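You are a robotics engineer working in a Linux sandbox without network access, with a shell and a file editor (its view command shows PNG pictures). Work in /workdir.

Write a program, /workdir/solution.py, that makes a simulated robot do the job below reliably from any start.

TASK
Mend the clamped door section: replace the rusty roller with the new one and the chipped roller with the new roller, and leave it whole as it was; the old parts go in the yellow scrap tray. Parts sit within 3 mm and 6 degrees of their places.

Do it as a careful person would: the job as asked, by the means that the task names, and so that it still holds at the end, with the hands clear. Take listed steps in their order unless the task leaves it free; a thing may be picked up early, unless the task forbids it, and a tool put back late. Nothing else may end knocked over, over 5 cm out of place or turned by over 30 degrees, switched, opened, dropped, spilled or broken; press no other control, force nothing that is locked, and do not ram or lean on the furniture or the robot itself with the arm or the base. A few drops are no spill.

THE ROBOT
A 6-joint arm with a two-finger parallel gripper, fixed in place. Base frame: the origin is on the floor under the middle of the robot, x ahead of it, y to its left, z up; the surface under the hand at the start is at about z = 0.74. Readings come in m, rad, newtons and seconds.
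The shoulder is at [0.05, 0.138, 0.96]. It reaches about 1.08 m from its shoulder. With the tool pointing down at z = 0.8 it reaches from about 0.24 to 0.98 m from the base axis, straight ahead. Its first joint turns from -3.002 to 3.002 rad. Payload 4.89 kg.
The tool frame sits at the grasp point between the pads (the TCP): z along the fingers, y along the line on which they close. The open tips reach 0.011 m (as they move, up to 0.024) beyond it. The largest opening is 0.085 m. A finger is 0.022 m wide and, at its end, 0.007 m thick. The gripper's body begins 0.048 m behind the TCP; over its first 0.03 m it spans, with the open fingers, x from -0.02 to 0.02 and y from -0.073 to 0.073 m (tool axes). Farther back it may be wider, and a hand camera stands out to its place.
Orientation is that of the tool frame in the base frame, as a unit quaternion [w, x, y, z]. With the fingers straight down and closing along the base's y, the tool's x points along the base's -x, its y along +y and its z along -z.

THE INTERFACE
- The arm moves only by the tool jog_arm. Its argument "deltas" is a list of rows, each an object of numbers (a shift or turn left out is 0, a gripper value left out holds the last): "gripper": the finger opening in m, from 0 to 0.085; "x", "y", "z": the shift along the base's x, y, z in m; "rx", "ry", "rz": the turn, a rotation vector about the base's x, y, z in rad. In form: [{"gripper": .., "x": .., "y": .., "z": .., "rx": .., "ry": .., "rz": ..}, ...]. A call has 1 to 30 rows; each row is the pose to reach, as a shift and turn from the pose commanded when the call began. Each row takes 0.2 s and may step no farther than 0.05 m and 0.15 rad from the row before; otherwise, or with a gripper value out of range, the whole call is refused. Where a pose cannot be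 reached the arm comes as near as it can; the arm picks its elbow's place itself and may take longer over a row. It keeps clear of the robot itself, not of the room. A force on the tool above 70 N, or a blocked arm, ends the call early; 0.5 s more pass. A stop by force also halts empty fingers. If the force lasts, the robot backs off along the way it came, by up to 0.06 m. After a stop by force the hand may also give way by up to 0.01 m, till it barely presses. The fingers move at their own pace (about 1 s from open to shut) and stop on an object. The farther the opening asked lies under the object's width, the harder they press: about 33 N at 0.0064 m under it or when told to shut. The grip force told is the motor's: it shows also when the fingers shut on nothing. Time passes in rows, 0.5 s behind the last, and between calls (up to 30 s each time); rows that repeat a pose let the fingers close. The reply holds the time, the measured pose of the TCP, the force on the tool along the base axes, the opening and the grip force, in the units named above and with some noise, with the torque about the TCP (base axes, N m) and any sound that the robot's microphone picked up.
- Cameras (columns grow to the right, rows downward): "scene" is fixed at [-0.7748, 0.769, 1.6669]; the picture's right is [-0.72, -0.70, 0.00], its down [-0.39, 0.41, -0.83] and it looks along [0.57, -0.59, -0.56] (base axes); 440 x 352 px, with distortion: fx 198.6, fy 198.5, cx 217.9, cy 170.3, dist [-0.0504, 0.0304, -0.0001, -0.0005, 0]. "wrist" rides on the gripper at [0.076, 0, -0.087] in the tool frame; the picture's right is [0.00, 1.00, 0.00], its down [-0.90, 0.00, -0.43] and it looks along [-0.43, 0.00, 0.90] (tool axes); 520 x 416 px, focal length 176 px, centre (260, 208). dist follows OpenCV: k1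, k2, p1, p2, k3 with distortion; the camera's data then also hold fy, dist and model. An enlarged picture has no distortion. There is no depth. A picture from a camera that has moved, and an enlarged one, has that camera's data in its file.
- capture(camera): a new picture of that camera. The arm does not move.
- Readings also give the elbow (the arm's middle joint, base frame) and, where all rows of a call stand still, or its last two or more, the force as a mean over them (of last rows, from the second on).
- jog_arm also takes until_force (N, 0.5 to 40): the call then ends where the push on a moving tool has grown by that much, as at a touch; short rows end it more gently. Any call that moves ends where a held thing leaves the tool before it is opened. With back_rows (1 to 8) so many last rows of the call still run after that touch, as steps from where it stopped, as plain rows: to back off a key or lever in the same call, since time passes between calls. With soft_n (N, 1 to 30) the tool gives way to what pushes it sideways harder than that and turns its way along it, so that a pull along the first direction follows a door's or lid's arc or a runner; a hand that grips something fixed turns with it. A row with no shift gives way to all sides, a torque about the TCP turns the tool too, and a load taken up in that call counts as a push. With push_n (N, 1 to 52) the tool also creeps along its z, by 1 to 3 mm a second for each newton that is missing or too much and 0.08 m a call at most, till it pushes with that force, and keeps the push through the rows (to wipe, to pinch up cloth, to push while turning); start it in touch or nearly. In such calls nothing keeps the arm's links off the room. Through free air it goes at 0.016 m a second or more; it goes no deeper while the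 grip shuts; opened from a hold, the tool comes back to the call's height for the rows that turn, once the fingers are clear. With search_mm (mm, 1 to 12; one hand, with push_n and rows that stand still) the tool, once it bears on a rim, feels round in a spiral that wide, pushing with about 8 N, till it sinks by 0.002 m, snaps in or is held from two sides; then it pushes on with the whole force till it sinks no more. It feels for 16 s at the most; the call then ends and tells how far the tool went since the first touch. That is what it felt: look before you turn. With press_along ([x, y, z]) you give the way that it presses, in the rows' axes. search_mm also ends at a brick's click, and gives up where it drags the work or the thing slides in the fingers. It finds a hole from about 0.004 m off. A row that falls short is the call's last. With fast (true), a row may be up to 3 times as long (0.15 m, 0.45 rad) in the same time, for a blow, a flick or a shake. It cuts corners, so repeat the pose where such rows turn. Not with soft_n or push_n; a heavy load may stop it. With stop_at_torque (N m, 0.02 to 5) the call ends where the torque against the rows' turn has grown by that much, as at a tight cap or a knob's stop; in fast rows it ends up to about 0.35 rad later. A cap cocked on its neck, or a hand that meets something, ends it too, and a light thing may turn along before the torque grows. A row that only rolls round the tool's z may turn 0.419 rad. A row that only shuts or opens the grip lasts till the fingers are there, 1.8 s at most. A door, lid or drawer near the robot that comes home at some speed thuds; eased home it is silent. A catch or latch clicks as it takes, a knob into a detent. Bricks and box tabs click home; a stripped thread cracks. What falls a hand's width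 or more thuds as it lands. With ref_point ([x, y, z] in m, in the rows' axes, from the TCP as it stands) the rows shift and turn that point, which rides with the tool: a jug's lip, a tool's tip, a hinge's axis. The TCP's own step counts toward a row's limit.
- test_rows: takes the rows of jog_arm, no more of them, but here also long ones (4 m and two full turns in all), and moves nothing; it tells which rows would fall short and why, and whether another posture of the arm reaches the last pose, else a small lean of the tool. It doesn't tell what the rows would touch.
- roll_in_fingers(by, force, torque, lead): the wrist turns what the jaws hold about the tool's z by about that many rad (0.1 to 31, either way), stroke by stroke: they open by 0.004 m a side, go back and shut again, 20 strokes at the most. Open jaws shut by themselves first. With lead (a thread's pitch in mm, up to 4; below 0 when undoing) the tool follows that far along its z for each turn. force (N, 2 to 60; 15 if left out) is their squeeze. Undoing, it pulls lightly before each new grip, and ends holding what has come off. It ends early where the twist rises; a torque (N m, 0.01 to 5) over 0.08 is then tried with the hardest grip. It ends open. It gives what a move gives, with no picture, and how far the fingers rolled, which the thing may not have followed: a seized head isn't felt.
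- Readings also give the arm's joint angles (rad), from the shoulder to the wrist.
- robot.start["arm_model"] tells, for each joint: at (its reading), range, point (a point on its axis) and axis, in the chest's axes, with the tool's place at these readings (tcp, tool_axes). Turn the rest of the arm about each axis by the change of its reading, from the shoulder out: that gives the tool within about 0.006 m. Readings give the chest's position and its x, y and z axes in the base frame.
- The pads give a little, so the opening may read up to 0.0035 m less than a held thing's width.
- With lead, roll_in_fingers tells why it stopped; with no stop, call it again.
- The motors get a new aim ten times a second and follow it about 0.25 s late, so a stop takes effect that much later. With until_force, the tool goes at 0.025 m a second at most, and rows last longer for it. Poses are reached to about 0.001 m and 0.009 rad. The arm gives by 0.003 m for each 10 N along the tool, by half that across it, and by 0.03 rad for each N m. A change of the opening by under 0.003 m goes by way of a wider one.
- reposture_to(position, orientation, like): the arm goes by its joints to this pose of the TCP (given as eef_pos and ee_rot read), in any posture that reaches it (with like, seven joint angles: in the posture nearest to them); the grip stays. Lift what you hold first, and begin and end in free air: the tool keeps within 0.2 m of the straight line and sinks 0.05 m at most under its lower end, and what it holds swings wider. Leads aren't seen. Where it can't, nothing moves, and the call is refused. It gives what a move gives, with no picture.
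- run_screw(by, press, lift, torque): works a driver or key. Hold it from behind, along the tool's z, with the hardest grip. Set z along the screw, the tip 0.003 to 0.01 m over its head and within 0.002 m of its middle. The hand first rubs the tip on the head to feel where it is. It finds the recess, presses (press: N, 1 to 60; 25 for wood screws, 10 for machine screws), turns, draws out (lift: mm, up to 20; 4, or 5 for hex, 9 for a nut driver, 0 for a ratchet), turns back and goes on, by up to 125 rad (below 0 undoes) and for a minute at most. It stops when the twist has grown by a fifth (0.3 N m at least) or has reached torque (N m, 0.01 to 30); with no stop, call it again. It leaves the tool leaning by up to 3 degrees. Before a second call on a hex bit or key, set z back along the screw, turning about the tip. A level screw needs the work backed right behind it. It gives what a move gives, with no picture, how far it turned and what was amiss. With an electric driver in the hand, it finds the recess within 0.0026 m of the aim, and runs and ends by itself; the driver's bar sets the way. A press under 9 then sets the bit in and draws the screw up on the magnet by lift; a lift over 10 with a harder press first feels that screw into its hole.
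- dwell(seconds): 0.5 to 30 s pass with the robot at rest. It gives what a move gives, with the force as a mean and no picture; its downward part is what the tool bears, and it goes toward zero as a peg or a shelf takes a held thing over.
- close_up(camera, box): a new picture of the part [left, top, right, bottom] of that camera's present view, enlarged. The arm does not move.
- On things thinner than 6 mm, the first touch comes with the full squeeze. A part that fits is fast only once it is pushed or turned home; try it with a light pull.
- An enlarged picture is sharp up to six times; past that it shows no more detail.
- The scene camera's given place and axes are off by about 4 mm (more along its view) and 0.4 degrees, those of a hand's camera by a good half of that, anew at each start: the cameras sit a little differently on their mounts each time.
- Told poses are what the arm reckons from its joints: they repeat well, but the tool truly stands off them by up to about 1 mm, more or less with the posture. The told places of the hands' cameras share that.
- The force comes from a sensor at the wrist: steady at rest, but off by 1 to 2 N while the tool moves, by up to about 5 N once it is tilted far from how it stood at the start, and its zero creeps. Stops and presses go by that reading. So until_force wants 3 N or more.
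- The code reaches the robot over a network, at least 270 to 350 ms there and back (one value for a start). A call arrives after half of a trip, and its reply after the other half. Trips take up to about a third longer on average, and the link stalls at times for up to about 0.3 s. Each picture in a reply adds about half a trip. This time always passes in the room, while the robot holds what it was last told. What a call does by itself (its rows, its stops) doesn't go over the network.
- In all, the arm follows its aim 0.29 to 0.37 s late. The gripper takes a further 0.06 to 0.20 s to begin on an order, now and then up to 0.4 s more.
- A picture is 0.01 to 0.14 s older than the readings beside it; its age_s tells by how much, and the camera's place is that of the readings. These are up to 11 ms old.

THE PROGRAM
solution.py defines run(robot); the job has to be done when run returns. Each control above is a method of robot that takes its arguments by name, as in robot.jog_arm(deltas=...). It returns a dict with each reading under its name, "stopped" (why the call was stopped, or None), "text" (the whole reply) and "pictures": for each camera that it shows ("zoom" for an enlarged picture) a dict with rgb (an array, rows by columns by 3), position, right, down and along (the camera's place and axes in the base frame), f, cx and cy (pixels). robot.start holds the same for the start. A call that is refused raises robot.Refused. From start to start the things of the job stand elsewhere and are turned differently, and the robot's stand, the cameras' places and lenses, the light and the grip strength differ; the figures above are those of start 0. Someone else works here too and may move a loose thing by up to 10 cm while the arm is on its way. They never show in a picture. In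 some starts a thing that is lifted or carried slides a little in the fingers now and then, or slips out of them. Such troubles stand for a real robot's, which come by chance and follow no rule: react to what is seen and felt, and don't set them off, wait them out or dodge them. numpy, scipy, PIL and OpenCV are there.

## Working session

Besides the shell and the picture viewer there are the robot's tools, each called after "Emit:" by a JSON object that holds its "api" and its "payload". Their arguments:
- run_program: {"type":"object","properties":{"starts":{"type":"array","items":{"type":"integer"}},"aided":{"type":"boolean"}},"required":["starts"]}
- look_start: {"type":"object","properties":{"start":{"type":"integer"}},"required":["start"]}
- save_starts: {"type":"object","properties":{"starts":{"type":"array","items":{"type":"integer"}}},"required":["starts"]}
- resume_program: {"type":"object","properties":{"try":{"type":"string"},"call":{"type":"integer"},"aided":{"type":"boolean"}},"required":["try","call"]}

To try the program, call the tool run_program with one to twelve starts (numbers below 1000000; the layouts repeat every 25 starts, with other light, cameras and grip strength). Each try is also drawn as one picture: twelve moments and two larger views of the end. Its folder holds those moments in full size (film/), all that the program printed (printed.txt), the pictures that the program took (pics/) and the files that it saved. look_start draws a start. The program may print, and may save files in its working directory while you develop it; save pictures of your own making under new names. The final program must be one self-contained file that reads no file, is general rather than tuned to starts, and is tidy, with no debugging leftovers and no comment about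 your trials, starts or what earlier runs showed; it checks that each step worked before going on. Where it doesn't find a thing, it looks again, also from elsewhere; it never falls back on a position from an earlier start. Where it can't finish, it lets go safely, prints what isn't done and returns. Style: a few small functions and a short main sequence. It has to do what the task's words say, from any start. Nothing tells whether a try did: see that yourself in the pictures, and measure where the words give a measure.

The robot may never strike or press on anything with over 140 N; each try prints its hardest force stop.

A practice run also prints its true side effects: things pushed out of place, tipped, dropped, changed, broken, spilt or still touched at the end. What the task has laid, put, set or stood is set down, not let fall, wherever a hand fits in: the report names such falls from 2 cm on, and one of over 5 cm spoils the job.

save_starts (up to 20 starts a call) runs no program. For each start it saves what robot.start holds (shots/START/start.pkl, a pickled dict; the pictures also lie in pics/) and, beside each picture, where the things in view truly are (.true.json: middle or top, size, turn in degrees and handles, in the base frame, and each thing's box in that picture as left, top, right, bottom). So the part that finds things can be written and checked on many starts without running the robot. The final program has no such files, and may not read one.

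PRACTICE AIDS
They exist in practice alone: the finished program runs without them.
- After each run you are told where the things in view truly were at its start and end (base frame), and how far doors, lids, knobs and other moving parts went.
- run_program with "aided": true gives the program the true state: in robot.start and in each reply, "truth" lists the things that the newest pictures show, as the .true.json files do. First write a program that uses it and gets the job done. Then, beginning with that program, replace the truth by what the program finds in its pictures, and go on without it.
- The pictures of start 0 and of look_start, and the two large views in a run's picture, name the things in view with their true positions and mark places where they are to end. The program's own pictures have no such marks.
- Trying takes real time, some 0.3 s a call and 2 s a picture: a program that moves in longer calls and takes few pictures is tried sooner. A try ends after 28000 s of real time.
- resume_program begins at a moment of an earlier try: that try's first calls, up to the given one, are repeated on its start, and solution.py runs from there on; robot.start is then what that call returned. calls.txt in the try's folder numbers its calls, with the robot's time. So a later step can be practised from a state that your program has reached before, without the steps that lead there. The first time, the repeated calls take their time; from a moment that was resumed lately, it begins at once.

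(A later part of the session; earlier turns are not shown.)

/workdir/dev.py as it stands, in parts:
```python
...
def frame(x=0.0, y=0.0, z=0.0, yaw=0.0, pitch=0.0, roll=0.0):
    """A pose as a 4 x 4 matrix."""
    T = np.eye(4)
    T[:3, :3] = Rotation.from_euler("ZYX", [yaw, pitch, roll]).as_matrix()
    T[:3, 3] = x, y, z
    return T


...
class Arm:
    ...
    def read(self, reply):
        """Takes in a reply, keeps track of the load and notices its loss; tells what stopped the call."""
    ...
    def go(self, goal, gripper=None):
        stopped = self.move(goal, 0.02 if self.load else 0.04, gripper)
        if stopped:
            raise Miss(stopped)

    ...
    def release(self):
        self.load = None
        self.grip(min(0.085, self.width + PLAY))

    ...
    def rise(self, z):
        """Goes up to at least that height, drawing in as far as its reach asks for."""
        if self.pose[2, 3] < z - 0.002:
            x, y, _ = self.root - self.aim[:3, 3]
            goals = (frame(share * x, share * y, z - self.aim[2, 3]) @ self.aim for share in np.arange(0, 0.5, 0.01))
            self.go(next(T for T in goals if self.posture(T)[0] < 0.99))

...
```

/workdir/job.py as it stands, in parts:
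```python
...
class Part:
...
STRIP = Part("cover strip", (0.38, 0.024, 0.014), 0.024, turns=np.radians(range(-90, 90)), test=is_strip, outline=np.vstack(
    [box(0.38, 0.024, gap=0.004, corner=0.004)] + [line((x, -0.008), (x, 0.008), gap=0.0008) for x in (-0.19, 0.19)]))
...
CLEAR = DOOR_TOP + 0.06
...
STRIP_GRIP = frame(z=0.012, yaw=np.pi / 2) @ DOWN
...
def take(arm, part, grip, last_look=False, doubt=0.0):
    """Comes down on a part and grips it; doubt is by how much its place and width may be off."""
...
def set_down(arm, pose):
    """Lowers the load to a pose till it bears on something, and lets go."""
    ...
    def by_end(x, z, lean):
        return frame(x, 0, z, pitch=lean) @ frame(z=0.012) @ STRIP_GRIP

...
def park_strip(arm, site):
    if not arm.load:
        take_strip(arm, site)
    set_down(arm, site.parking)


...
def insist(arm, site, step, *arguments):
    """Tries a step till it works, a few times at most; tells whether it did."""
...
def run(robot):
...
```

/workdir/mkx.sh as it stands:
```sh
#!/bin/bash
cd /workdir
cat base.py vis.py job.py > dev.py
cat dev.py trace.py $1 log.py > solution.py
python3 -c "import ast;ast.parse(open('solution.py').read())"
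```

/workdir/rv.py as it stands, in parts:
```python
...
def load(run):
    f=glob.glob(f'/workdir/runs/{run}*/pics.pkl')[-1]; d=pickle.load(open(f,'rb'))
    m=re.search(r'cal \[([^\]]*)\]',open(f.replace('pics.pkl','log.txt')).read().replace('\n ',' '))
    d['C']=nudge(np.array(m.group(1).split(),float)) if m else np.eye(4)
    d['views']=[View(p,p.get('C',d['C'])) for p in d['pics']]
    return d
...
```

```bash
cd /workdir && cat job.py
```

```text
# ---------------------------------------------------------------- the parts
# A thing's pose is that of the middle of its top face. The door's x runs along it, its y into the pockets.

@dataclass(eq=False)
class Part:
    """A thing's size and width in the fingers, how it is known in a picture, and where it was last seen or held."""
    name: str
    size: tuple
    width: float = 0.0
    outline: np.ndarray = None
    cell: float = 0.003
    turns: object = None
    test: object = lambda view, pose: True
    free: tuple = (0, 1, 5)
    pose: np.ndarray = None

    @property
    def body(self):
        x, y, z = self.size
        return np.array([(-x / 2, x / 2), (-y / 2, y / 2), (-z, 0)])


def yellow(colours):
    red, green, blue = np.transpose(colours)
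    return (green > 1.5 * blue) & (red > 0.85 * green) & (red < 1.6 * green)


def is_new_roller(view, pose):
    """Bare metal, with a dark rivet hole and a brass axle."""
    face, hole, axle = view.tint(pose, 0, 0, 0.02), view.tint(pose, 0, 0.0105, 0.0028), view.tint(pose, 0, -0.0135, 0.0015)
    warmth = (axle[0] / axle[2]) / (face[0] / face[2])
    return face.max() < 1.4 * face.min() and hole.sum() < 0.62 * face.sum() and 1.5 < warmth < 3


def is_worn_roller(view, pose):
    face, hole = view.tint(pose, 0, 0, 0.02), view.tint(pose, 0, 0.0105, 0.0028)
    return hole.sum() < 0.8 * face.sum() and not is_new_roller(view, pose)


def is_tray(view, pose):
    """Yellow inside the rim and none round it."""
    rings = box(0.112, 0.152, -0.012)[:, 0], box(0.17, 0.21, -0.015)[:, 0]
    inside, outside = (yellow(view.colours(carry(pose, points[points[:, 1] < 0.04]))) for points in rings)
    return inside.sum() > 0.8 * len(inside) and outside.sum() < 0.2 * len(outside)


def is_block(view, pose):
    """Wood with two dark holes."""
    face = view.tint(pose, 0, 0, 0.012)
    return face[0] > 1.2 * face[2] and all(view.tint(pose, x, 0, 0.0025).sum() < 0.7 * face.sum() for x in HOLES)


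def is_strip(view, pose):
    """An even grey band that stops at both ends."""
    before, left, middle, right, after = (view.tint(pose, x, 0, 0.005).mean() for x in (-0.215, -0.14, 0, 0.14, 0.215))
    steps = abs(np.log([left / middle, right / middle, left / before, right / after]))
    return middle > 0.5 * np.median(view.rgb) and steps[:2].max() < 0.3 and steps[2:].min() > 0.15


def shows_grooves(view, pose):
    groove, land = (view.colours(carry(pose, list(product(np.arange(-0.18, 0.18, 0.002), np.add(GROOVES, y), [0])))).sum(1)
                    for y in (0, 0.003))
    return len(groove) > 20 and np.percentile(groove, 80) < 0.9 * np.median(land)


HOLES = (-0.022, 0.022)
GROOVES = (-0.006, 0, 0.006)
HALF_ROUND = np.radians(range(-90, 90, 2))
NEW = Part("new roller", (0.052, 0.045, 0.019), 0.052, cell=0.0015, turns=np.radians(range(0, 360, 6)), test=is_new_roller,
           outline=np.vstack([box(0.052, 0.045, corner=0.003), ring(0, 0.0105, 0.0039, count=30), ring(0, -0.0135, 0.0035, count=16)]))
WORN = replace(NEW, name="worn roller", test=is_worn_roller)
RIVET = Part("rivet", (0.014, 0.014, 0.037), 0.014)
TRAY = Part("scrap tray", (0.124, 0.164, 0.03), turns=HALF_ROUND, test=is_tray, outline=box(0.124, 0.164, gap=0.005, corner=0.008))
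BLOCK = Part("rivet block", (0.09, 0.044, 0.03), cell=0.0015, turns=HALF_ROUND[::2], test=is_block,
             outline=np.vstack([box(0.09, 0.044, gap=0.005, corner=0.004)] + [ring(x, 0, 0.004) for x in HOLES]))
STRIP = Part("cover strip", (0.38, 0.024, 0.014), 0.024, turns=np.radians(range(-90, 90)), test=is_strip, outline=np.vstack(
    [box(0.38, 0.024, gap=0.004, corner=0.004)] + [line((x, -0.008), (x, 0.008), gap=0.0008) for x in (-0.19, 0.19)]))
GROOVED_STRIP = replace(STRIP, test=shows_grooves, outline=np.vstack(
    [STRIP.outline] + [line((-0.184, y + side), (0.184, y + side), gap=0.008) for y in GROOVES for side in (-0.0007, 0.0007)]))
DOOR = Part("door section", (0.46, 0.06, 0.052), turns=np.radians(range(-20, 21)), free=(0, 1, 2, 5), outline=np.vstack(
    [line((-0.23, -0.021), (0.23, -0.021), gap=0.006)] + [edge for s in (-1, 1) for edge in (
        line((s * 0.23, -0.021), (s * 0.23, 0.024), gap=0.002), line((s * 0.204, 0.024), (s * 0.23, 0.024)),
        line((s * 0.204, 0.024), (s * 0.204, 0.038), gap=0.002), line((s * 0.12, 0.038), (s * 0.204, 0.038)),
        line((s * 0.067, 0.027), (s * 0.067, 0.07), 0.005), line((s * 0.093, 0.027), (s * 0.093, 0.07), 0.005))]))
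DOOR_TOP = BENCH + DOOR.size[2]
# The height at which the hand and what it holds pass over the door.
CLEAR = DOOR_TOP + 0.06
# The door with its strip, clamps, feet and rollers, as boxes.
DOOR_SOLIDS = np.array([[(-0.23, 0.23), (-0.021, 0.024), (-0.03, 0)], [(-0.204, 0.204), (-0.021, 0.038), (-0.03, 0)],
                        [(-0.19, 0.19), (-0.012, 0.012), (0, 0.014)]]
                       + [[(x - 0.013, x + 0.013), (0.027, 0.072), (-0.03, 0.013)] for x in (-0.08, 0.08)]
                       + [[(x - 0.04, x + 0.04), (-0.025, 0.08), (-0.052, -0.027)] for x in (-0.08, 0.08)]
                       + [[(x - 0.026, x + 0.026), (-0.043, 0), (-0.024, -0.005)] for x in (-0.165, 0.165)])
# The tool's pose on a part.
STRIP_GRIP = frame(z=0.012, yaw=np.pi / 2) @ DOWN
RIVET_GRIP = frame(z=0.0155) @ DOWN
WHEEL_GRIP = frame(0, -0.0235, 0.0045) @ DOWN


def fingertip(opening):
    """How far the fingers reach beyond the tool point."""
    return np.interp(opening, [0, 0.03, 0.052, 0.064, 0.085], [0.0244, 0.024, 0.0213, 0.019, 0.0115])


def fingers(opening):
    """Points of the fingers and their linkage in the tool frame."""
    y = opening / 2
    return np.vstack([cloud((-0.011, 0.011), (s * y, s * (y + 0.012)), (-0.024, fingertip(opening))) for s in (-1, 1)]
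                     + [cloud((-0.015, 0.015), (-y - 0.033, y + 0.033), (-0.09, -0.024), 0.01)])


def hand(opening):
    """Points of the fingers, the hand's body and its camera."""
    return np.vstack([fingers(opening), cloud((-0.054, 0.04), (-0.04, 0.04), (-0.2, -0.08), 0.02),
                      cloud((0.04, 0.098), (-0.015, 0.015), (-0.115, -0.08), 0.015)])


# ---------------------------------------------------------------- finding things

def spot(view, part, near, radius):
    """The pose of the nearest such part that a picture shows round a place, or None."""
    found = [best_fit(view, part.outline, [guess @ frame(y=k * part.cell) for k in (0, -2, 2)], 2 * part.cell, part.free)
             for guess in view.search(part.outline, near, radius, part.cell, part.turns, 4, part.size[0])]
    return min((pose for pose, share in found if share > 0.55 and part.test(view, pose)),
               key=lambda T: apart(T, near), default=None)


def look(arm, part, place):
    """Follows up a part seen round a place; gives a picture from right above it, or None."""
    for _ in range(3):
        arm.hover(place, BENCH + 0.3 - place[2, 3])
        view = arm.zoom(place, max(0.2, 0.55 * part.size[0]))
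        pose = spot(view, part, place, 0.22)
        if pose is None:
            return None
        if apart(pose, place) < 0.03:
            part.pose = pose
            return view
        place = level(pose, place[2, 3], heading(place))


def locate(arm, site, part):
    """Looks for a part where it was last, on the door, then all over the bench; gives a picture from above it."""
    x = carry(inv(site.door), part.pose[:3, 3])[0]
    places = [(part.pose, BENCH), (site.door @ frame(np.clip(x, -0.15, 0.15)), DOOR_TOP)]
    for grid in (product((-0.33, 0, 0.33), (0.12, -0.18)), product((-0.5, -0.17, 0.17, 0.5), (0.2, -0.05))):
        places += sorted(((site.door @ frame(x, y), BENCH) for x, y in grid), key=lambda place: apart(place[0], part.pose))
    arm.rise(CLEAR + 0.04)
    for place, ground in places:
        view = look(arm, part, level(place, ground + part.size[2], heading(site.door)))
        if view:
            return view
    raise Miss(f"no {part.name} was found")


def find_door(arm):
    """Sweeps the bench for the door section; gives its rough pose."""
    door, whole = replace(DOOR), np.vstack([DOOR.outline, STRIP.outline + [(0, 0, STRIP.size[2]), (0, 0, 0)]])
    x, y, _ = arm.pose[:3, 3] - arm.root
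    arm.rise(BENCH + 0.3)
    for bearing in sorted((-1.0, -0.5, 0, 0.5, 1.0), key=lambda bearing: abs(bearing - np.arctan2(y, x))):
        front = frame(*arm.root[:2], 0, bearing - np.pi / 2)
        arm.move(front @ frame(0, 0.5, BENCH + 0.41, roll=0.35) @ DOWN, gripper=0.085)
        plane = front @ frame(0, 0.65, DOOR_TOP)
        if look(arm, door, arm.zoom(plane, 1).search(whole, plane, 0.45, 0.005, HALF_ROUND)[0]):
            return level(door.pose, DOOR_TOP)
    raise Miss("the door section was not found")


def calibrate(arm, block):
    """Finds how the camera sits on its mount from three views of the rivet block; gives the block's pose."""
    holes = [(x, 0, 0) for x in HOLES]
    pictures, seen = [], []
    for turn, height in ((0, 0.1), (1.5, 0.1), (-1.5, 0.06)):
        arm.hover(block @ frame(yaw=turn), height)
        view = arm.zoom(block, 0.05)
        pose = view.search(BLOCK.outline, block, 0.03, 0.001, np.radians([-4, 0, 4]))[0]
        pose, _ = fit([view], BLOCK.outline, pose, 0.003, (0, 1, 2, 5))
        pictures.append(view.picture)
        seen.append(view.pixel(carry(pose, holes)))

    def misses(x):
        points = carry(block @ frame(x[6], x[7], 0, x[8]), holes)
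        pixels = [View(picture, nudge(x)).pixel(points) for picture in pictures]
        return np.r_[np.ravel(pixels) - np.ravel(seen), x[:3] / 0.005, x[3:6] / 0.008]

    result = least_squares(misses, np.zeros(9), x_scale=1e-3)
    if abs(result.fun).max() > 4:
        raise Miss("the views of the rivet block disagree")
    arm.correction = nudge(result.x)
    return block @ frame(*result.x[6:8], 0, result.x[8])


def spot_end(view, part, guess, x):
    """Where the point at x along the strip or the door is in a close picture."""
    outline = part.outline - [(x, 0, 0), (0, 0, 0)]
    outline = outline[abs(outline[:, 0, 0]) < 0.06]
    pose, _ = best_fit(view, outline, view.search(outline, guess @ frame(x), 0.016, 0.0004, [0], 8, 0.003), 0.0012)
    return pose[:3, 3]


def measure(arm, part, guess):
    """The exact pose of the strip or the door, and the close pictures of its ends from which it comes."""
    arm.rise(CLEAR + 0.04)
    views = {}
    for x in sorted((-0.18, 0.18), key=lambda x: apart(guess @ frame(x), arm.pose)):
        arm.hover(guess @ frame(x), 0.1)
        views[x] = arm.zoom(guess @ frame(x), 0.06)
    left, right = (spot_end(views[x], part, guess, x) for x in sorted(views))
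    pose, share = fit(views.values(), part.outline, frame(*(left + right) / 2, np.arctan2(*(right - left)[1::-1])), 0.0012)
    if share < 0.7 or not all(part.test(view, pose) for view in views.values()):
        raise Miss(f"the {part.name} does not lie as it should")
    return pose, list(views.values())


def recheck(arm, part):
    """A last look at a small part from just above it."""
    view = arm.zoom(part.pose, 0.7 * part.size[0])
    pose, share = fit([view], part.outline, part.pose, 0.003, part.free)
    if share < 0.5 or not part.test(view, pose):
        raise Miss(f"the {part.name} is not where it was")
    part.pose = pose


def seen_hold(arm):
    """The load's pose in the tool frame, as the camera sees it."""
    pose, _ = fit([arm.zoom(arm.load.pose, 0.04)], arm.load.outline, arm.load.pose, 0.003)
    return inv(arm.pose) @ pose


# ---------------------------------------------------------------- room for the hand

def elbow_room(view, door, middle, radius, own=()):
    """From a picture, a function that tells how far some points stay from all that stands round a place.

    The door is known; anything else but bare bench and the own (pose, box) pairs is taken for a steep hill."""
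    cell = 0.003
    plane = level(middle, BENCH, heading(door))
    image, ticks = view.plan(plane, radius, cell)
    image = cv2.GaussianBlur(np.log(image + 20), (0, 0), 0.6)
    slope = np.nan_to_num(np.hypot(*(np.linalg.norm(d, axis=2) for d in np.gradient(image, axis=(0, 1)))), nan=1)
    known = np.zeros(slope.shape, np.uint8)
    eye = carry(inv(plane), view.camera[:3, 3])
    for pose, solid in [(door, solid) for solid in DOOR_SOLIDS] + list(own):
        rays = carry(inv(plane) @ pose, list(product(*solid))) - eye
        shade = eye[:2] - rays[:, :2] * eye[2] / rays[:, 2:]
        cv2.fillConvexPoly(known, cv2.convexHull(np.round((shade - ticks[0]) / cell).astype(np.int32)), 1)
    known = ndimage.distance_transform_edt(known == 0) < 5
    # Soft shadows have no sharp edge in them.
    edges = ndimage.binary_propagation((slope > 0.12) & ~known, np.ones((3, 3)), (slope > 0.05) & ~known)
    labels, _ = ndimage.label(ndimage.binary_opening(~edges, iterations=2))
    central = labels[np.hypot(*np.meshgrid(ticks, ticks)) < radius / 2]
    bare = labels == np.bincount(central[central > 0], minlength=1).argmax()
    beside = cell * (ndimage.distance_transform_edt(bare) - ndimage.distance_transform_edt(~bare))

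    def clearance(points):
        x, y, z = carry(inv(plane), points).T
        side = ndimage.map_coordinates(beside, (np.array([y, x]) - ticks[0]) / cell, order=1, mode="nearest")
        local = carry(inv(door), points)[:, None]
        gaps = np.maximum(DOOR_SOLIDS[..., 0] - local, local - DOOR_SOLIDS[..., 1]).max(2)
        return min(gaps.min(), np.maximum(side, side + (z - 0.02) / 3).min())
    return clearance


def roomiest(arm, clearance, points, options, enough):
    """Of (tool pose, cost) pairs, the pose in reach that leaves the points on the tool most room for its cost."""
    def merit(option):
        T, cost = option
        room = clearance(carry(T, points))
        return min(room, enough) + 4 * min(room, 0.003) - cost - 0.0003 * abs(arm.posture(T)[1])

    options = [(T, cost) for T, cost in options if arm.reaches(T, frame(z=0.16) @ T)]
    if not options:
        raise Miss("the place is out of reach")
    return max(options, key=merit)[0]


def free_place(arm, door, part, grip, wish, turns=(0,)):
    """A pose for a part on bare bench before the door, near the wished place."""
    middle = level(door @ frame(wish[0] / 2, -0.18), BENCH + part.size[2])
    arm.rise(CLEAR + 0.04)
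    arm.hover(middle, 0.28)
    clearance = elbow_room(arm.zoom(middle, 0.3), door, middle, 0.36)
    points = np.vstack([fingers(0.07), carry(inv(grip), cloud(*part.body, 0.01))])
    options = [(level(door @ frame(x, y, 0, turn), middle[2, 3]) @ grip, 0.05 * np.hypot(x - wish[0], y - wish[1]) + 0.005 * abs(turn))
               for x in np.arange(-0.24, 0.25, 0.03) for y in np.arange(-0.29, -0.08, 0.02) for turn in turns]
    return roomiest(arm, clearance, points, options, 0.035) @ inv(grip)


def loose_grip(arm, clearance, roller):
    """The grip on a loose roller for which there is most room."""
    opening = roller.width + PLAY
    ways = [(y, turn, 0.08 * abs(y)) for y in (-0.026, -0.02, -0.01, 0, 0.01, 0.02) for turn in (0, np.pi)]
    ways += [(-0.005, turn, 0.003) for turn in (-np.pi / 2, np.pi / 2)]
    options = [(roller.pose @ frame(0, y, 0.011 * abs(lean) - 0.015, turn, roll=lean) @ frame(z=fingertip(opening)) @ DOWN,
                cost + 0.005 * abs(lean)) for y, turn, cost in ways for lean in np.arange(-0.6, 0.61, 0.15)]
    return inv(roller.pose) @ roomiest(arm, clearance, hand(opening), options, 0.012)


def covered(view, pose):
    """How much of the tray's floor under a roller's pose is hidden by something."""
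    points = carry(pose, cloud((-0.02, 0.02), (-0.02, 0.02), (-0.008, -0.008)))
    return 1 - yellow(view.colours(points)).sum() / len(points)


def tray_place(arm, site):
    """A pose in the free half of the tray, tipped up as far as the arm's reach asks for."""
    view = locate(arm, site, site.tray)
    flat = min((site.tray.pose @ frame(0, y, -0.007) for y in (0.033, -0.031)), key=lambda T: max(covered(view, T), 0.2))
    heel = frame(0, -0.0225, -0.019)
    for lean in np.arange(0, 0.9, 0.05):
        pose = flat @ heel @ frame(roll=lean) @ inv(heel)
        if arm.reaches(pose @ WHEEL_GRIP, frame(z=0.09) @ pose @ WHEEL_GRIP):
            return pose
    raise Miss("the scrap tray is out of reach")


# ---------------------------------------------------------------- handling

def travel(arm, goal, height=CLEAR, gripper=None):
    """Goes up, over at that height, and down to a pose."""
    arm.rise(height)
    arm.go(frame(z=max(0, height - goal[2, 3])) @ goal, gripper)
    arm.go(goal)


def take(arm, part, grip, last_look=False, doubt=0.0):
    """Comes down on a part and grips it; doubt is by how much its place and width may be off."""
    travel(arm, frame(z=0.035) @ part.pose @ grip, gripper=part.width + PLAY + 2 * doubt)
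    if last_look:
        recheck(arm, part)
        arm.go(frame(z=0.03) @ part.pose @ grip)
    arm.feel(part.pose @ grip, 6, 0.003)
    if apart(arm.pose, part.pose @ grip) > 0.006:
        raise Miss(f"the fingers met something on their way to the {part.name}")
    arm.grip(0)
    if abs(arm.width - part.width) > 0.005 + doubt:
        raise Miss(f"the {part.name} is not in the fingers")
    # The fingers centre and square the part between them; what it is off by along their faces stays.
    off = inv(arm.pose) @ part.pose @ grip
    arm.load, arm.hold = part, nudge([off[0, 3], 0, off[2, 3], 0, rotvec(off)[1], 0]) @ inv(grip)


def pull(arm, goal, step):
    """Draws the load out of its seat, and lets go of it if it is stuck."""
    if arm.feel(goal, 35, step):
        name = arm.load.name
        arm.release()
        raise Miss(f"the {name} is stuck")


def set_down(arm, pose):
    """Lowers the load to a pose till it bears on something, and lets go."""
    goal = pose @ inv(arm.hold)
    travel(arm, frame(z=0.025) @ goal)
    if not arm.feel(frame(z=-0.012) @ goal, 3, 0.0015):
        raise Miss(f"the {arm.load.name} found nothing to rest on")
    arm.release()
    arm.rise(CLEAR)


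def relocate_strip(arm, site):
    locate(arm, site, site.strip)


def lay_strip_flat(arm, site):
    """Brings a fallen strip to its parking place, and tips it over if it is on its side."""
    take(arm, site.strip, STRIP_GRIP, doubt=0.007)
    on_side = arm.width < 0.019
    set_down(arm, site.parking)
    if on_side:
        travel(arm, site.parking @ frame(z=0.015) @ STRIP_GRIP, gripper=0.052)
        arm.feel(site.parking @ frame(0, 0.04, 0.015) @ STRIP_GRIP, 6)
        relocate_strip(arm, site)


def flip_strip(arm, site):
    """Hangs the strip from one end, lays it down on its other face as it pivots between the pads, and swaps its ends back."""
    def by_end(x, z, lean):
        return frame(x, 0, z, pitch=lean) @ frame(z=0.012) @ STRIP_GRIP

    take(arm, site.strip, by_end(-0.165, -0.005, -0.7), doubt=0.007)
    arm.rise(BENCH + 0.42)
    for lean in np.linspace(-0.7, 1.05, 8):
        arm.go(site.parking @ by_end(-0.185, 0.39, lean))
    for slope in np.linspace(0.2, 1.5, 11):
        x, z = 0.36 * np.sin(slope) + 0.04 * slope - 0.25, 0.36 * np.cos(slope) - 0.014
        arm.go(site.parking @ by_end(x, z, min(1.05, 2 * np.cos(slope))))
    arm.feel(frame(z=-0.03) @ arm.aim, 5)
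    arm.release()
    site.strip.pose = site.parking
    take(arm, site.strip, STRIP_GRIP, doubt=0.007)
    set_down(arm, site.parking @ frame(yaw=np.pi))
    site.strip.pose = site.parking


def find_strip(arm, site):
    """Measures the loose strip; one that is not in its place with the grooves up is sought and put right."""
    for remedy in (relocate_strip, lay_strip_flat, flip_strip, None):
        try:
            site.strip.pose, _ = measure(arm, GROOVED_STRIP, site.strip.pose)
            return
        except Miss:
            if remedy is None:
                raise
            remedy(arm, site)


def take_strip(arm, site):
    if apart(site.strip.pose, site.strip_seat) > 0.002:
        find_strip(arm, site)
    take(arm, site.strip, STRIP_GRIP)
    pull(arm, frame(z=0.02) @ arm.aim, 0.003)


def take_loose_roller(arm, site, roller, pocket):
    """Takes a roller by its wheel end; one that lies elsewhere or askew is first laid before the pocket."""
    for _ in range(3):
        view = locate(arm, site, roller)
        clearance = elbow_room(view, site.door, roller.pose, 0.16, [(roller.pose, roller.body + [(0, 0), (-0.01, 0), (0, 0)])])
        off, tool = inv(pocket) @ roller.pose, roller.pose @ WHEEL_GRIP
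        if (abs(off[0, 3]) < 0.2 and off[1, 3] < 0 and abs(heading(off)) < 0.9 and arm.reaches(tool)
                and clearance(carry(tool, fingers(roller.width + PLAY))) > 0.003):
            return take(arm, roller, WHEEL_GRIP, last_look=True)
        grip = loose_grip(arm, clearance, roller)
        place = free_place(arm, site.door, roller, grip, ((inv(site.door) @ pocket)[0, 3], -0.12), (0, -0.8, 0.8, -1.6, 1.6))
        arm.go(frame(z=0.16) @ roller.pose @ grip, roller.width + PLAY)
        take(arm, roller, grip, last_look=True)
        set_down(arm, place)
    raise Miss(f"the {roller.name} could not be laid ready")


def move_rivet(arm, start, hole, force):
    """Takes a rivet from one hole and pushes it into another."""
    if not arm.load:
        take(arm, replace(RIVET, pose=start), RIVET_GRIP)
        pull(arm, frame(z=0.03) @ arm.aim, 0.004)
    travel(arm, frame(z=0.034) @ hole @ inv(arm.hold), CLEAR + 0.015)
    if not arm.push_in(hole, DOWNWARD, force, 0.008):
        raise Miss("the rivet did not go into its hole")


def let_go(arm, site):
    """Puts down safely what is still held."""
    if arm.load and arm.load.name == RIVET.name:
        move_rivet(arm, None, site.stand, 5)
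    elif arm.load is site.strip:
        set_down(arm, site.parking)
    elif arm.load:
        set_down(arm, free_place(arm, site.door, arm.load, inv(arm.hold), ((inv(site.door) @ arm.pose)[0, 3], -0.12)))
    arm.release()


# ---------------------------------------------------------------- the steps
# Each step can be begun again after a miss, with or without its part in the fingers.

def survey(arm, site):
    """Finds the door, the rivet block, a parking place for the strip and the rusty end."""
    site.door = find_door(arm)
    block = replace(BLOCK, pose=site.door @ frame(-0.3, -0.05))
    locate(arm, site, block)
    site.stand = calibrate(arm, block.pose) @ frame(HOLES[1], 0, 0.011)
    site.door, views = measure(arm, DOOR, site.door)
    site.strip_seat = site.door @ frame(z=0.014)
    site.strip.pose, site.tray.pose = site.strip_seat, site.door @ frame(0.3)
    site.parking = free_place(arm, site.door, STRIP, STRIP_GRIP, (0, -0.26))

    def redness(pocket):
        red, green, _ = min(views, key=lambda view: apart(view.camera, pocket)).tint(pocket, 0, -0.0165, 0.004)
        return red / green

    pockets = sorted((site.door @ frame(x, -0.0105, -0.005) for x in (-0.165, 0.165)), key=redness, reverse=True)
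    for end, pocket in zip(site.ends, pockets):
        end.pocket, end.rivet_seat = pocket, pocket @ frame(0, 0.0105, 0.016)
        end.worn.pose, end.new.pose = pocket, site.door @ frame(-0.25, 0.1)


def park_strip(arm, site):
    if not arm.load:
        take_strip(arm, site)
    set_down(arm, site.parking)


def park_rivet(arm, site, end):
    move_rivet(arm, end.rivet_seat, site.stand, 5)
    arm.release()


def scrap_roller(arm, site, end):
    place = tray_place(arm, site)
    if not arm.load and apart(end.worn.pose, end.pocket) < 0.025:
        take(arm, end.worn, WHEEL_GRIP)
        pull(arm, end.pocket @ frame(y=-0.045) @ inv(arm.hold), 0.003)
    elif not arm.load:
        take_loose_roller(arm, site, end.worn, end.pocket)
    travel(arm, frame(z=0.08) @ place @ inv(arm.hold))
    tray = site.tray.pose
    if not is_tray(arm.zoom(tray, 0.2), tray):
        raise Miss("the scrap tray has moved")
    set_down(arm, place)
    view = locate(arm, site, site.tray)
    if covered(view, site.tray.pose @ inv(tray) @ level(place, tray[2, 3] - 0.007)) < 0.4:
        raise Miss(f"the {end.worn.name} is not in the tray")


def insert_roller(arm, site, end):
    if arm.load:
        let_go(arm, site)
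    take_loose_roller(arm, site, end.new, end.pocket)
    gripped = seen_hold(arm)
    seat = end.pocket @ frame(z=0.0008)
    mouth = seat @ frame(y=-0.04) @ inv(arm.hold)
    travel(arm, mouth, mouth[2, 3] + 0.004)
    if apart(seen_hold(arm), gripped) > 0.001:
        raise Miss("the new roller has slid in the fingers")
    if not arm.push_in(seat, seat[:3, 1], 6, 0.003):
        arm.go(mouth)
        raise Miss("the new roller did not go into its pocket")
    arm.release()


def refit_rivet(arm, site, end):
    move_rivet(arm, site.stand, end.rivet_seat, 20)
    if not arm.snapped:
        raise Miss("the rivet did not snap home")
    arm.release()


def refit_strip(arm, site):
    if arm.load:
        let_go(arm, site)
    take_strip(arm, site)
    for turn in (0, 0.007, -0.007):
        seat = site.strip_seat @ frame(yaw=turn)
        travel(arm, frame(z=0.02) @ seat @ inv(arm.hold))
        if arm.push_in(seat, DOWNWARD, 12, 0.005) and arm.snapped:
            break
    else:
        raise Miss("the cover strip did not snap home")
    arm.release()
    site.strip.pose, _ = measure(arm, GROOVED_STRIP, site.strip_seat)
    if apart(site.strip.pose, site.strip_seat) > 0.002:
        raise Miss("the cover strip sits askew")


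def withdraw(arm, site):
    let_go(arm, site)
    arm.rise(BENCH + 0.3)


def insist(arm, site, step, *arguments):
    """Tries a step till it works, a few times at most; tells whether it did."""
    for attempt in range(6):
        try:
            if attempt:
                if not arm.load:
                    arm.release()
                arm.rise(CLEAR)
            step(arm, site, *arguments)
            return True
        except (Miss, arm.robot.Refused) as miss:
            print(f"Miss: {miss}")
    return False


def run(robot):
    arm = Arm(robot)
    ends = [SimpleNamespace(worn=replace(WORN, name=f"{flaw} roller"), new=replace(NEW)) for flaw in ("rusty", "chipped")]
    site = SimpleNamespace(ends=ends, strip=replace(STRIP), tray=replace(TRAY))
    steps = [("find the door section", survey), ("take off the cover strip", park_strip)]
    for end in ends:
        steps += [(f"draw the {end.worn.name}'s rivet", park_rivet, end), (f"put the {end.worn.name} in the tray", scrap_roller, end),
                  ("slide a new roller in", insert_roller, end), ("push its rivet home", refit_rivet, end)]
    steps.append(("put the cover strip back", refit_strip))
    while steps and insist(arm, site, *steps[0][1:]):
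        steps.pop(0)
    insist(arm, site, withdraw)
    print("Not done: " + "; ".join(step[0] for step in steps) if steps else "The door section is mended.")
```

```bash
cd /workdir && cat x0.py x2.py trace.py log.py sm.py rv.py; ls runs | tail -20
```

```text
def setup(robot):
    arm = Arm(robot)
    ends = [SimpleNamespace(worn=replace(WORN, name=f"{flaw} roller"), new=replace(NEW)) for flaw in ("rusty", "chipped")]
    site = SimpleNamespace(ends=ends, strip=replace(STRIP), tray=replace(TRAY))
    survey(arm, site)
    return arm, site

def drop(arm, shift, rows=5, lead=3):
    """Opens the fingers while moving: they are open after about `lead` rows."""
    d = [dict(zip('xyz', map(float, np.array(shift) * (k + 1)))) for k in range(rows)]
    d[max(0, lead - 2)]['gripper'] = min(0.085, arm.width + 0.03)
    part, arm.load = arm.load, None
    arm.read(arm.robot.jog_arm(deltas=d)); arm.aim = arm.pose
    part.pose = arm.pose @ arm.hold

def state(arm, D, name):
    T = arm.robot.capture(camera='scene')['truth'] + arm.robot.capture(camera='wrist')['truth']
    return sorted({(t['tilt'], tuple(np.round(carry(inv(D), t['centre']), 3).tolist()), round(t['yaw'] - np.degrees(heading(D)))) for t in T if t['name'] == name})


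def setup(robot):
    arm = Arm(robot)
    ends = [SimpleNamespace(worn=replace(WORN, name=f"{flaw} roller"), new=replace(NEW)) for flaw in ("rusty", "chipped")]
    site = SimpleNamespace(ends=ends, strip=replace(STRIP), tray=replace(TRAY))
    survey(arm, site)
    return arm, site

def drop(arm, shift, rows=5, lead=3):
    """Opens the fingers while moving: they are open after about `lead` rows."""
    d = [dict(zip('xyz', map(float, np.array(shift) * (k + 1)))) for k in range(rows)]
    d[max(0, lead - 2)]['gripper'] = min(0.085, arm.width + 0.03)
    part, arm.load = arm.load, None
    arm.read(arm.robot.jog_arm(deltas=d)); arm.aim = arm.pose
    part.pose = arm.pose @ arm.hold

def state(arm, D, name):
    T = arm.robot.capture(camera='scene')['truth'] + arm.robot.capture(camera='wrist')['truth']
    return sorted({(t['tilt'], tuple(np.round(carry(inv(D), t['centre']), 3).tolist()), round(t['yaw'] - np.degrees(heading(D)))) for t in T if t['name'] == name})

def run(robot):
    arm, site = setup(robot); D = site.door
    rng = np.random.default_rng(int(abs(D[0, 3] * 1e5)))
    for y in np.array((0.0, -0.012, -0.024, -0.036, -0.05, -0.1)) - rng.uniform(0, 0.008):
        take_strip(arm, site)
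        v = -0.02 if rng.random() < 0.6 else 0.02
        travel(arm, level(D @ frame(0, y - 2.3 * v), CLEAR) @ frame(yaw=np.pi / 2) @ DOWN)
        note('== drop', y)
        drop(arm, v * D[:3, 1], 5)
        print(round(y, 3), v, state(arm, D, 'cover strip'))
        if not insist(arm, site, park_strip): break
    insist(arm, site, refit_strip)
_TRACE = 'find_door locate calibrate measure seen_hold free_place loose_grip covered tray_place take set_down take_strip lay_strip_flat flip_strip take_loose_roller move_rivet let_go survey park_strip park_rivet scrap_roller insert_roller refit_rivet refit_strip'.split()


# ================= development harness =================
import time as _time, traceback as _tb, pickle as _pk
_LOG = open('log.txt', 'w'); _S = {'D': np.eye(4), 'n': 0, 'depth': 0, 'pics': [], 'arm': None, 'true': {}}
def _p(T):
    E = inv(_S['D']) @ T
    return '(%.4f %.4f %.4f y%.1f)' % (*E[:3, 3], np.degrees(heading(E)))
def _fmt(x):
    if isinstance(x, np.ndarray) and x.shape == (4, 4): return _p(x) if x[2, 3] > 0.5 else 'rel' + _fmt(np.r_[x[:3, 3]]) + 'lean%.0f' % np.degrees(np.arccos(min(1, abs(x[2, 2]))))
    if isinstance(x, np.ndarray): return np.array2string(x, precision=4, suppress_small=True) if x.size < 10 else '..'
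    if isinstance(x, float): return '%.4f' % x
    if hasattr(x, 'name'): return x.name + ('' if x.pose is None else _p(x.pose))
    if isinstance(x, (tuple, list)): return '[' + ' '.join(map(_fmt, x)) + ']' if len(x) < 7 else '[..]'
    return str(x) if isinstance(x, (str, int, bool, type(None), np.bool_)) else '.'
def note(*a):
    print('  ' * _S['depth'] + ' '.join(map(_fmt, a)), file=_LOG, flush=True)
def _true(r, radius):
    return [f"{t['name'][:7]}{_p(frame(*t.get('centre', t.get('top')), np.radians(t.get('yaw', 0))))}t{t.get('tilt')}" for t in r.get('truth') or []
            if t.get('tilt') is not None and np.linalg.norm(np.array(t.get('centre', t.get('top'))) - _S['tcp']) < radius]
class _Proxy:
    def __init__(s, r): s._r = r; s.start = r.start; s.Refused = r.Refused
    def __getattr__(s, name):
        def call(**k):
            r = getattr(s._r, name)(**k); _S['n'] += 1; arm = _S['arm']
            if name in ('close_up', 'capture'):
                pic = list(r['pictures'].values())[0]
                _S['pics'].append(dict(pic, n=_S['n'], T=arm.pose, C=arm.correction, truth=r.get('truth'), load=arm.load and arm.load.name, hold=arm.hold))
                note(f"#{_S['n']} pic{len(_S['pics'])-1}", *_true(r, 0.1))
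                if arm.load and r.get('truth'):
                    P = arm.load.pose
                    near = [t for t in r['truth'] if t.get('tilt') is not None and t['name'].endswith(arm.load.name[-5:]) and np.linalg.norm(np.array(t['centre']) - P[:3, 3]) < 0.04]
                    for t in near: note('HELD', t['name'], carry(inv(P), t['centre']) + [0, 0, arm.load.size[2] / 2], 'tilt', t['tilt'], 'want %.0f' % np.degrees(np.arccos(min(1, P[2, 2]))))
            elif 'eef_pos' in r:
                T = frame(*r['eef_pos']); T[:3, :3] = Rotation.from_quat(np.roll(r['ee_rot'], -1)).as_matrix(); _S['tcp'] = T[:3, 3]
                F = _S['D'][:3, :3].T @ r['force']
                extra = {a: b for a, b in r.items() if a not in _S['keys'] and not a.startswith(('joints allow', 'stop', 'mean', 'heard')) and a not in ('stopped', 'text', 'pictures', 'truth')}
                snd = [l for l in r['text'].splitlines() if 'sound' in l.lower() or 'hear' in l.lower()]
                note(f"#{_S['n']} t{r['clock']:.0f}", name[:3], len(k.get('deltas', [])), *[f'{a}={b}' for a, b in k.items() if a != 'deltas'], T @ inv(DOWN), 'lean%.0f' % np.degrees(np.arccos(min(1, -T[2, 2]))),
                     'F(%.1f %.1f %.1f)' % tuple(F), 'w%.4f' % r['gripper_width'], (r['stopped'] or '')[:48], *snd, 'EXTRA ' + str(extra) if extra else '')
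            return r
        return call
def _wrap(f, name, quiet=False):
    def g(*a, **k):
        if not quiet: note('>', name, *[x for x in a if _fmt(x) != '.'])
        _S['depth'] += 1
        try: r = f(*a, **k)
        except Exception as e:
            _S['depth'] -= 1; note('!', name, repr(e)); raise
        _S['depth'] -= 1
        if name == 'find_door': _S['D'] = level(r, 0)
        if name == 'measure' and a[1] is DOOR: note('door moved by', r[0]); _S['D'] = level(r[0], 0)
        if name == 'calibrate': note('cal', np.r_[a[0].correction[:3, 3], rotvec(a[0].correction)])
        if name == 'locate': note('<', name, a[2])
        elif r is not None: note('<', name, r)
        return r
    return g
for _n in _TRACE: globals()[_n] = _wrap(globals()[_n], _n, _n in ('fit', 'covered', 'seen_hold', 'loose_grip'))
_fit = fit
def fit(views, outline, pose, reach=0.004, free=(0, 1, 5)):
    r = _fit(views, outline, pose, reach, free)
    import sys as _sys
    if _sys._getframe(1).f_code.co_name != '<genexpr>': note('< fit', r)
    return r
best_fit = _wrap(best_fit, 'best_fit', True)
_init, _feel = Arm.__init__, Arm.feel
def _init2(self, robot): _S['arm'] = self; _init(self, robot)
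def _feel2(self, goal, force, step=0.002):
    if self.load and force != 6 and force != 35 and self.robot.start.get('truth') is not None: self.zoom(self.pose @ frame(z=0.025), 0.04)
    return _feel(self, goal, force, step)
Arm.__init__, Arm.feel = _init2, _feel2
_run = run
def run(robot):
    _S['keys'] = set(robot.start); _S['tcp'] = np.array(robot.start['eef_pos'])
    try: _run(_Proxy(robot))
    except Exception: note(_tb.format_exc()); print('CRASH', _tb.format_exc()[-70:].splitlines()[-1])
    _pk.dump({'pics': _S['pics'], 'D': _S['D']}, open('pics.pkl', 'wb'))
"""Short account of a run's logs."""
import sys,glob,re,numpy as np
for f in sorted(glob.glob(f'/workdir/runs/{sys.argv[1]}_start*/log.txt')):
    L=open(f).read().splitlines(); print('==',f.split('/')[-2]); step=''; last=''
    for i,l in enumerate(L):
        if l.startswith('> '): step=l.split()[1]
        if l.lstrip().startswith('#') and ' t' in l[:20]: last=l.strip()
        if l.startswith('! '): print('  ',l[2:110],'|',last[:62])
        if 'search_mm' in l: print('   search in',step,l.strip()[:12], re.sub(r'.*\] ','',l)[:90])
        if 'EXTRA' in l and 'search_mm' not in l: print('   extra',step,l.strip()[:10],l.split('EXTRA')[1][:110])
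        m=re.search(r'HELD (.*) \[(.*)\] tilt (\S+) want (\S+)',l)
        if m:
            d=np.array(m.group(2).split(),float)
            if np.linalg.norm(d)>0.0023 or abs(float(m.group(3))-float(m.group(4)))>1: print('   slid',step,l.strip(),L[i-1].split()[:2])
from dev import *
import pickle,glob,re
from mont import mont
def load(run):
    f=glob.glob(f'/workdir/runs/{run}*/pics.pkl')[-1]; d=pickle.load(open(f,'rb'))
    m=re.search(r'cal \[([^\]]*)\]',open(f.replace('pics.pkl','log.txt')).read().replace('\n ',' '))
    d['C']=nudge(np.array(m.group(1).split(),float)) if m else np.eye(4)
    d['views']=[View(p,p.get('C',d['C'])) for p in d['pics']]
    return d
def draw(v,items=(),label=''):
    im=v.rgb[...,::-1].astype(np.uint8).copy()
    for k,(o,P) in enumerate(items):
        for x,y in v.pixel(carry(P,o[:,0])):
            if abs(x)<3000 and abs(y)<3000: cv2.circle(im,(int(round(x)),int(round(y))),1,[(0,0,255),(0,255,0),(255,0,0)][k%3],-1)
    im=im[::-1,::-1].copy(); cv2.putText(im,str(label),(5,18),0,0.6,(255,0,255),2); return im
if __name__=='__main__':
    import sys
    d=load(sys.argv[1]); ks=list(map(int,sys.argv[2:])) or range(len(d['views']))
    ims=[draw(d['views'][k],label=k) for k in ks]
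    mont(ims,'v/m.png',3 if len(ims)<10 else 4 if len(ims)<17 else 7,1 if len(ims)<10 else 0.75 if len(ims)<17 else 0.45)
019_start129
019_start130
019_start131
019_start132
019_start133
019_start134
019_start136
020_start137
020_start138
020_start139
020_start140
020_start141
020_start142
020_start143
020_start144
020_start160
021_start141
022_start142
023_start138
023_start142
```

```bash
cd /workdir && cat runs/023_start142/printed.txt | head -30; grep -n "lay_strip_flat" runs/023_start142/log.txt | head; awk '/> lay_strip_flat/{c++} c==2' runs/023_start142/log.txt | head -60 | cut -c1-200
```

```text
-0.006 -0.02 [(14, (-0.001, 0.02, 0.01), 0)]
-0.018 0.02 [(90, (-0.002, -0.069, -0.04), -1)]
Miss: the cover strip does not lie as it should
Miss: the cover strip does not lie as it should
Miss: the cover strip does not lie as it should
Miss: the cover strip does not lie as it should
Miss: the cover strip does not lie as it should
Miss: the cover strip does not lie as it should
Miss: the cover strip does not lie as it should
Miss: the cover strip does not lie as it should
Miss: the cover strip does not lie as it should
Miss: the cover strip does not lie as it should
Miss: the cover strip does not lie as it should
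Miss: the cover strip does not lie as it should
88:    > lay_strip_flat
182:    > lay_strip_flat
300:    > lay_strip_flat
418:    > lay_strip_flat
536:    > lay_strip_flat
654:    > lay_strip_flat
772:    > lay_strip_flat
889:    > lay_strip_flat
1007:    > lay_strip_flat
1125:    > lay_strip_flat
    > lay_strip_flat
      > take cover strip(0.0016 -0.0677 0.7540 y-0.5) rel[0.    0.    0.012]lean0
        #103 t215 jog 14 (0.0009 -0.0676 0.8519 y89.5) lean0 F(0.3 -0.3 -0.3) w0.0520  
        #104 t217 jog 3 (0.0020 -0.0681 0.8002 y89.5) lean0 F(-0.3 -0.1 0.1) w0.0520  
        #105 t221 jog 13 until_force=6 (0.0020 -0.0680 0.7696 y89.4) lean0 F(0.0 -0.7 1.1) w0.0520 stopped in row 13: the force on the tool changed 
        #106 t223 jog 3 (0.0020 -0.0679 0.7695 y89.4) lean0 F(-0.2 -0.1 0.3) w0.0143  
      > set_down (0.0000 -0.2300 0.7540 y0.0)
        #107 t225 jog 6 (0.0015 -0.0679 0.8519 y89.4) lean0 F(-0.4 0.2 -0.7) w0.0143  
        #108 t228 jog 10 (0.0005 -0.2296 0.8514 y89.9) lean0 F(-0.1 -0.3 -1.1) w0.0143  
        #109 t230 jog 4 (0.0000 -0.2304 0.7947 y89.9) lean0 F(-0.4 0.1 -0.7) w0.0143  
        #110 pic31 cover s(-0.0034 -0.2301 0.7770 y0.0)t90
        HELD cover strip [-0.0031  0.0004  0.0048] tilt 90 want 0
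        #111 t235 jog 22 until_force=3 (0.0005 -0.2292 0.7696 y89.9) lean0 F(-0.2 -0.4 0.2) w0.0143 stopped in row 19: the force on the tool changed 
        #112 t237 jog 3 (0.0005 -0.2292 0.7697 y89.9) lean0 F(-0.2 -0.1 0.1) w0.0289  
        #113 t239 jog 4 (0.0007 -0.2297 0.8521 y89.9) lean0 F(-0.1 0.1 -0.6) w0.0289  
      #114 t240 jog 2 (-0.0005 -0.2303 0.8520 y90.3) lean0 F(-0.3 0.4 -0.6) w0.0528  
      #115 t242 jog 3 (0.0000 -0.2306 0.7808 y90.3) lean0 F(-0.4 -0.1 -0.1) w0.0528  
      #116 t247 jog 22 until_force=6 (-0.0001 -0.1907 0.7814 y89.9) lean0 F(-0.1 -0.4 -0.3) w0.0528  
      > locate cover strip(0.0001 -0.2292 0.7541 y-0.1)
        #117 t249 jog 4 (0.0000 -0.1901 0.8922 y89.9) lean0 F(0.1 0.6 -0.8) w0.0528  
        #118 t253 jog 14 (0.0003 -0.2293 1.0399 y0.0) lean0 F(-0.4 -0.0 -0.5) w0.0528  
        #119 pic32
        < best_fit [(-0.0086 -0.2030 0.7540 y-0.0) 0.8229]
      < locate cover strip(-0.0086 -0.2030 0.7540 y-0.0)
    > measure cover strip (-0.0086 -0.2030 0.7540 y-0.0)
      #120 t257 jog 8 (0.1716 -0.2033 0.8535 y0.0) lean0 F(-0.6 -0.1 0.0) w0.0528  
      #121 pic33
      #122 t260 jog 12 (-0.1887 -0.2034 0.8538 y0.0) lean0 F(-0.1 -0.1 -0.1) w0.0528  
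      #123 pic34
      < best_fit [(-0.1832 -0.2100 0.7540 y-0.2) 0.6412]
      < best_fit [(0.1762 -0.2108 0.7540 y-0.3) 0.6153]
      < fit [(-0.0039 -0.2104 0.7540 y-0.1) 0.6316]
    ! measure Miss('the cover strip does not lie as it should')
    > flip_strip
      > take cover strip(-0.0086 -0.2030 0.7540 y-0.0) rel[-0.1805  0.      0.0134]lean40
        #124 t266 jog 17 (-0.1895 -0.2026 0.8524 y89.8) lean40 F(0.1 0.3 1.4) w0.0528  
        #125 t267 jog 3 (-0.1891 -0.2028 0.8027 y89.8) lean40 F(0.3 0.3 1.0) w0.0528  
        #126 t271 jog 13 until_force=6 (-0.1890 -0.2029 0.7674 y89.8) lean40 F(-0.1 0.4 1.3) w0.0528  
        #127 t273 jog 3 (-0.1890 -0.2029 0.7676 y89.8) lean40 F(-0.0 0.3 1.6) w0.0143  
      #128 t278 jog 21 (-0.1887 -0.2027 1.1600 y89.9) lean40 F(0.4 0.5 0.0) w0.0143  
      #129 t280 jog 3 (-0.2001 -0.2295 1.1623 y89.9) lean40 F(0.2 0.5 0.2) w0.0143  
      #130 t282 jog 5 (-0.1953 -0.2296 1.1660 y90.0) lean26 F(-0.1 0.4 0.0) w0.0143  
      #131 t284 jog 5 (-0.1900 -0.2299 1.1670 y90.0) lean12 F(-0.1 -0.3 -0.2) w0.0143  
      #132 t286 jog 5 (-0.1839 -0.2301 1.1679 y90.1) lean3 F(-0.4 -0.1 -1.0) w0.0143  
      #133 t288 jog 5 (-0.1775 -0.2301 1.1672 y90.1) lean17 F(-0.5 -0.1 -1.3) w0.0143  
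      #134 t290 jog 5 (-0.1731 -0.2300 1.1650 y90.2) lean32 F(-0.2 0.2 -1.7) w0.0143  
      #135 t292 jog 5 (-0.1675 -0.2301 1.1607 y89.7) lean46 F(-0.1 0.6 -1.7) w0.0143  
      #136 t294 jog 6 (-0.1638 -0.2298 1.1563 y90.1) lean60 F(0.2 0.8 -2.3) w0.0143  
      #137 t296 jog 4 (-0.1489 -0.2300 1.1070 y90.0) lean61 F(1.0 0.6 8.2) w0.0143  
      #138 t298 jog 4 (-0.0990 -0.2295 1.0944 y90.0) lean61 F(1.0 0.6 5.5) w0.0143  
      #139 t299 jog 4 (-0.0501 -0.2302 1.0748 y89.8) lean61 F(1.6 1.3 4.8) w0.0143  
      #140 t301 jog 4 (-0.0063 -0.2303 1.0499 y89.9) lean61 F(0.4 0.4 -0.2) w0.0143  
      #141 t303 jog 4 (0.0369 -0.2303 1.0221 y90.1) lean60 F(-0.4 0.6 -0.3) w0.0143  
      #142 t305 jog 4 (0.0745 -0.2298 0.9893 y90.2) lean59 F(0.1 0.8 -0.3) w0.0143  
      #143 t306 jog 4 (0.1089 -0.2300 0.9526 y90.2) lean60 F(0.1 1.0 -0.5) w0.0143  
      #144 t308 jog 4 (0.1352 -0.2300 0.9155 y90.2) lean50 F(-0.6 0.3 -0.7) w0.0143  
      #145 t310 jog 5 (0.1546 -0.2301 0.8758 y90.1) lean37 F(-0.6 -0.1 -0.9) w0.0143  
      #146 t312 jog 5 (0.1671 -0.2298 0.8339 y89.8) lean22 F(0.1 0.6 0.3) w0.0143  
      #147 t314 jog 5 (0.1729 -0.2300 0.7890 y89.8) lean8 F(0.0 0.0 0.4) w0.0143  
      #148 pic35
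```

```bash
cd /workdir && cp job.py job2.py && python3 - <<'E'
s=open('job.py').read()
old=s[s.index("    on_side = arm.width < 0.019\n"):s.index("def flip_strip")]
new='''    on_side = arm.width < 0.019
    set_down(arm, site.parking)
    if on_side:
        upright = replace(site.strip, width=0.014, pose=site.strip.pose @ frame(z=0.01))
        take(arm, upright, frame(z=0.004) @ STRIP_GRIP, doubt=0.003)
        set_down(arm, site.parking @ frame(z=0.008, roll=-0.8))
    site.strip.pose = site.parking


'''
s=s.replace(old,new)
s=s.replace("pose=site.strip.pose @ frame(z=0.01))","pose=site.parking @ frame(z=0.01))")
s=s.replace("take(arm, site.strip, by_end(-0.165, -0.005, -0.7), doubt=0.007)","take(arm, site.strip, by_end(-0.165, -0.005, -0.7), doubt=0.003)")
s=s.replace('''    arm.release()
    arm.rise(CLEAR)


def relocate_strip''','''    arm.release()
    arm.go(arm.aim @ frame(z=-0.02))
    arm.rise(CLEAR)


def relocate_strip''')
s=s.replace("elif arm.load is site.strip:","elif arm.load and arm.load.name == STRIP.name:")
open('job.py','w').write(s)
x=open('x2.py').read()
x=x[x.index("def run(robot)"):]
x=open('x0.py').read()+x.replace("(0.0, -0.012, -0.024, -0.036, -0.05, -0.1)","(-0.012, -0.024, -0.04, -0.1)").replace("if not insist(arm, site, park_strip): break","try: park_strip(arm, site)\n        except Miss as m: print('Miss', m); return")
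open('x2.py','w').write(x)
E
./mkx.sh x2.py; tail -15 x2.py
```

```text
    return sorted({(t['tilt'], tuple(np.round(carry(inv(D), t['centre']), 3).tolist()), round(t['yaw'] - np.degrees(heading(D)))) for t in T if t['name'] == name})

def run(robot):
    arm, site = setup(robot); D = site.door
    rng = np.random.default_rng(int(abs(D[0, 3] * 1e5)))
    for y in np.array((-0.012, -0.024, -0.04, -0.1)) - rng.uniform(0, 0.008):
        take_strip(arm, site)
        v = -0.02 if rng.random() < 0.6 else 0.02
        travel(arm, level(D @ frame(0, y - 2.3 * v), CLEAR) @ frame(yaw=np.pi / 2) @ DOWN)
        note('== drop', y)
        drop(arm, v * D[:3, 1], 5)
        print(round(y, 3), v, state(arm, D, 'cover strip'))
        try: park_strip(arm, site)
        except Miss as m: print('Miss', m); return
    insist(arm, site, refit_strip)
```

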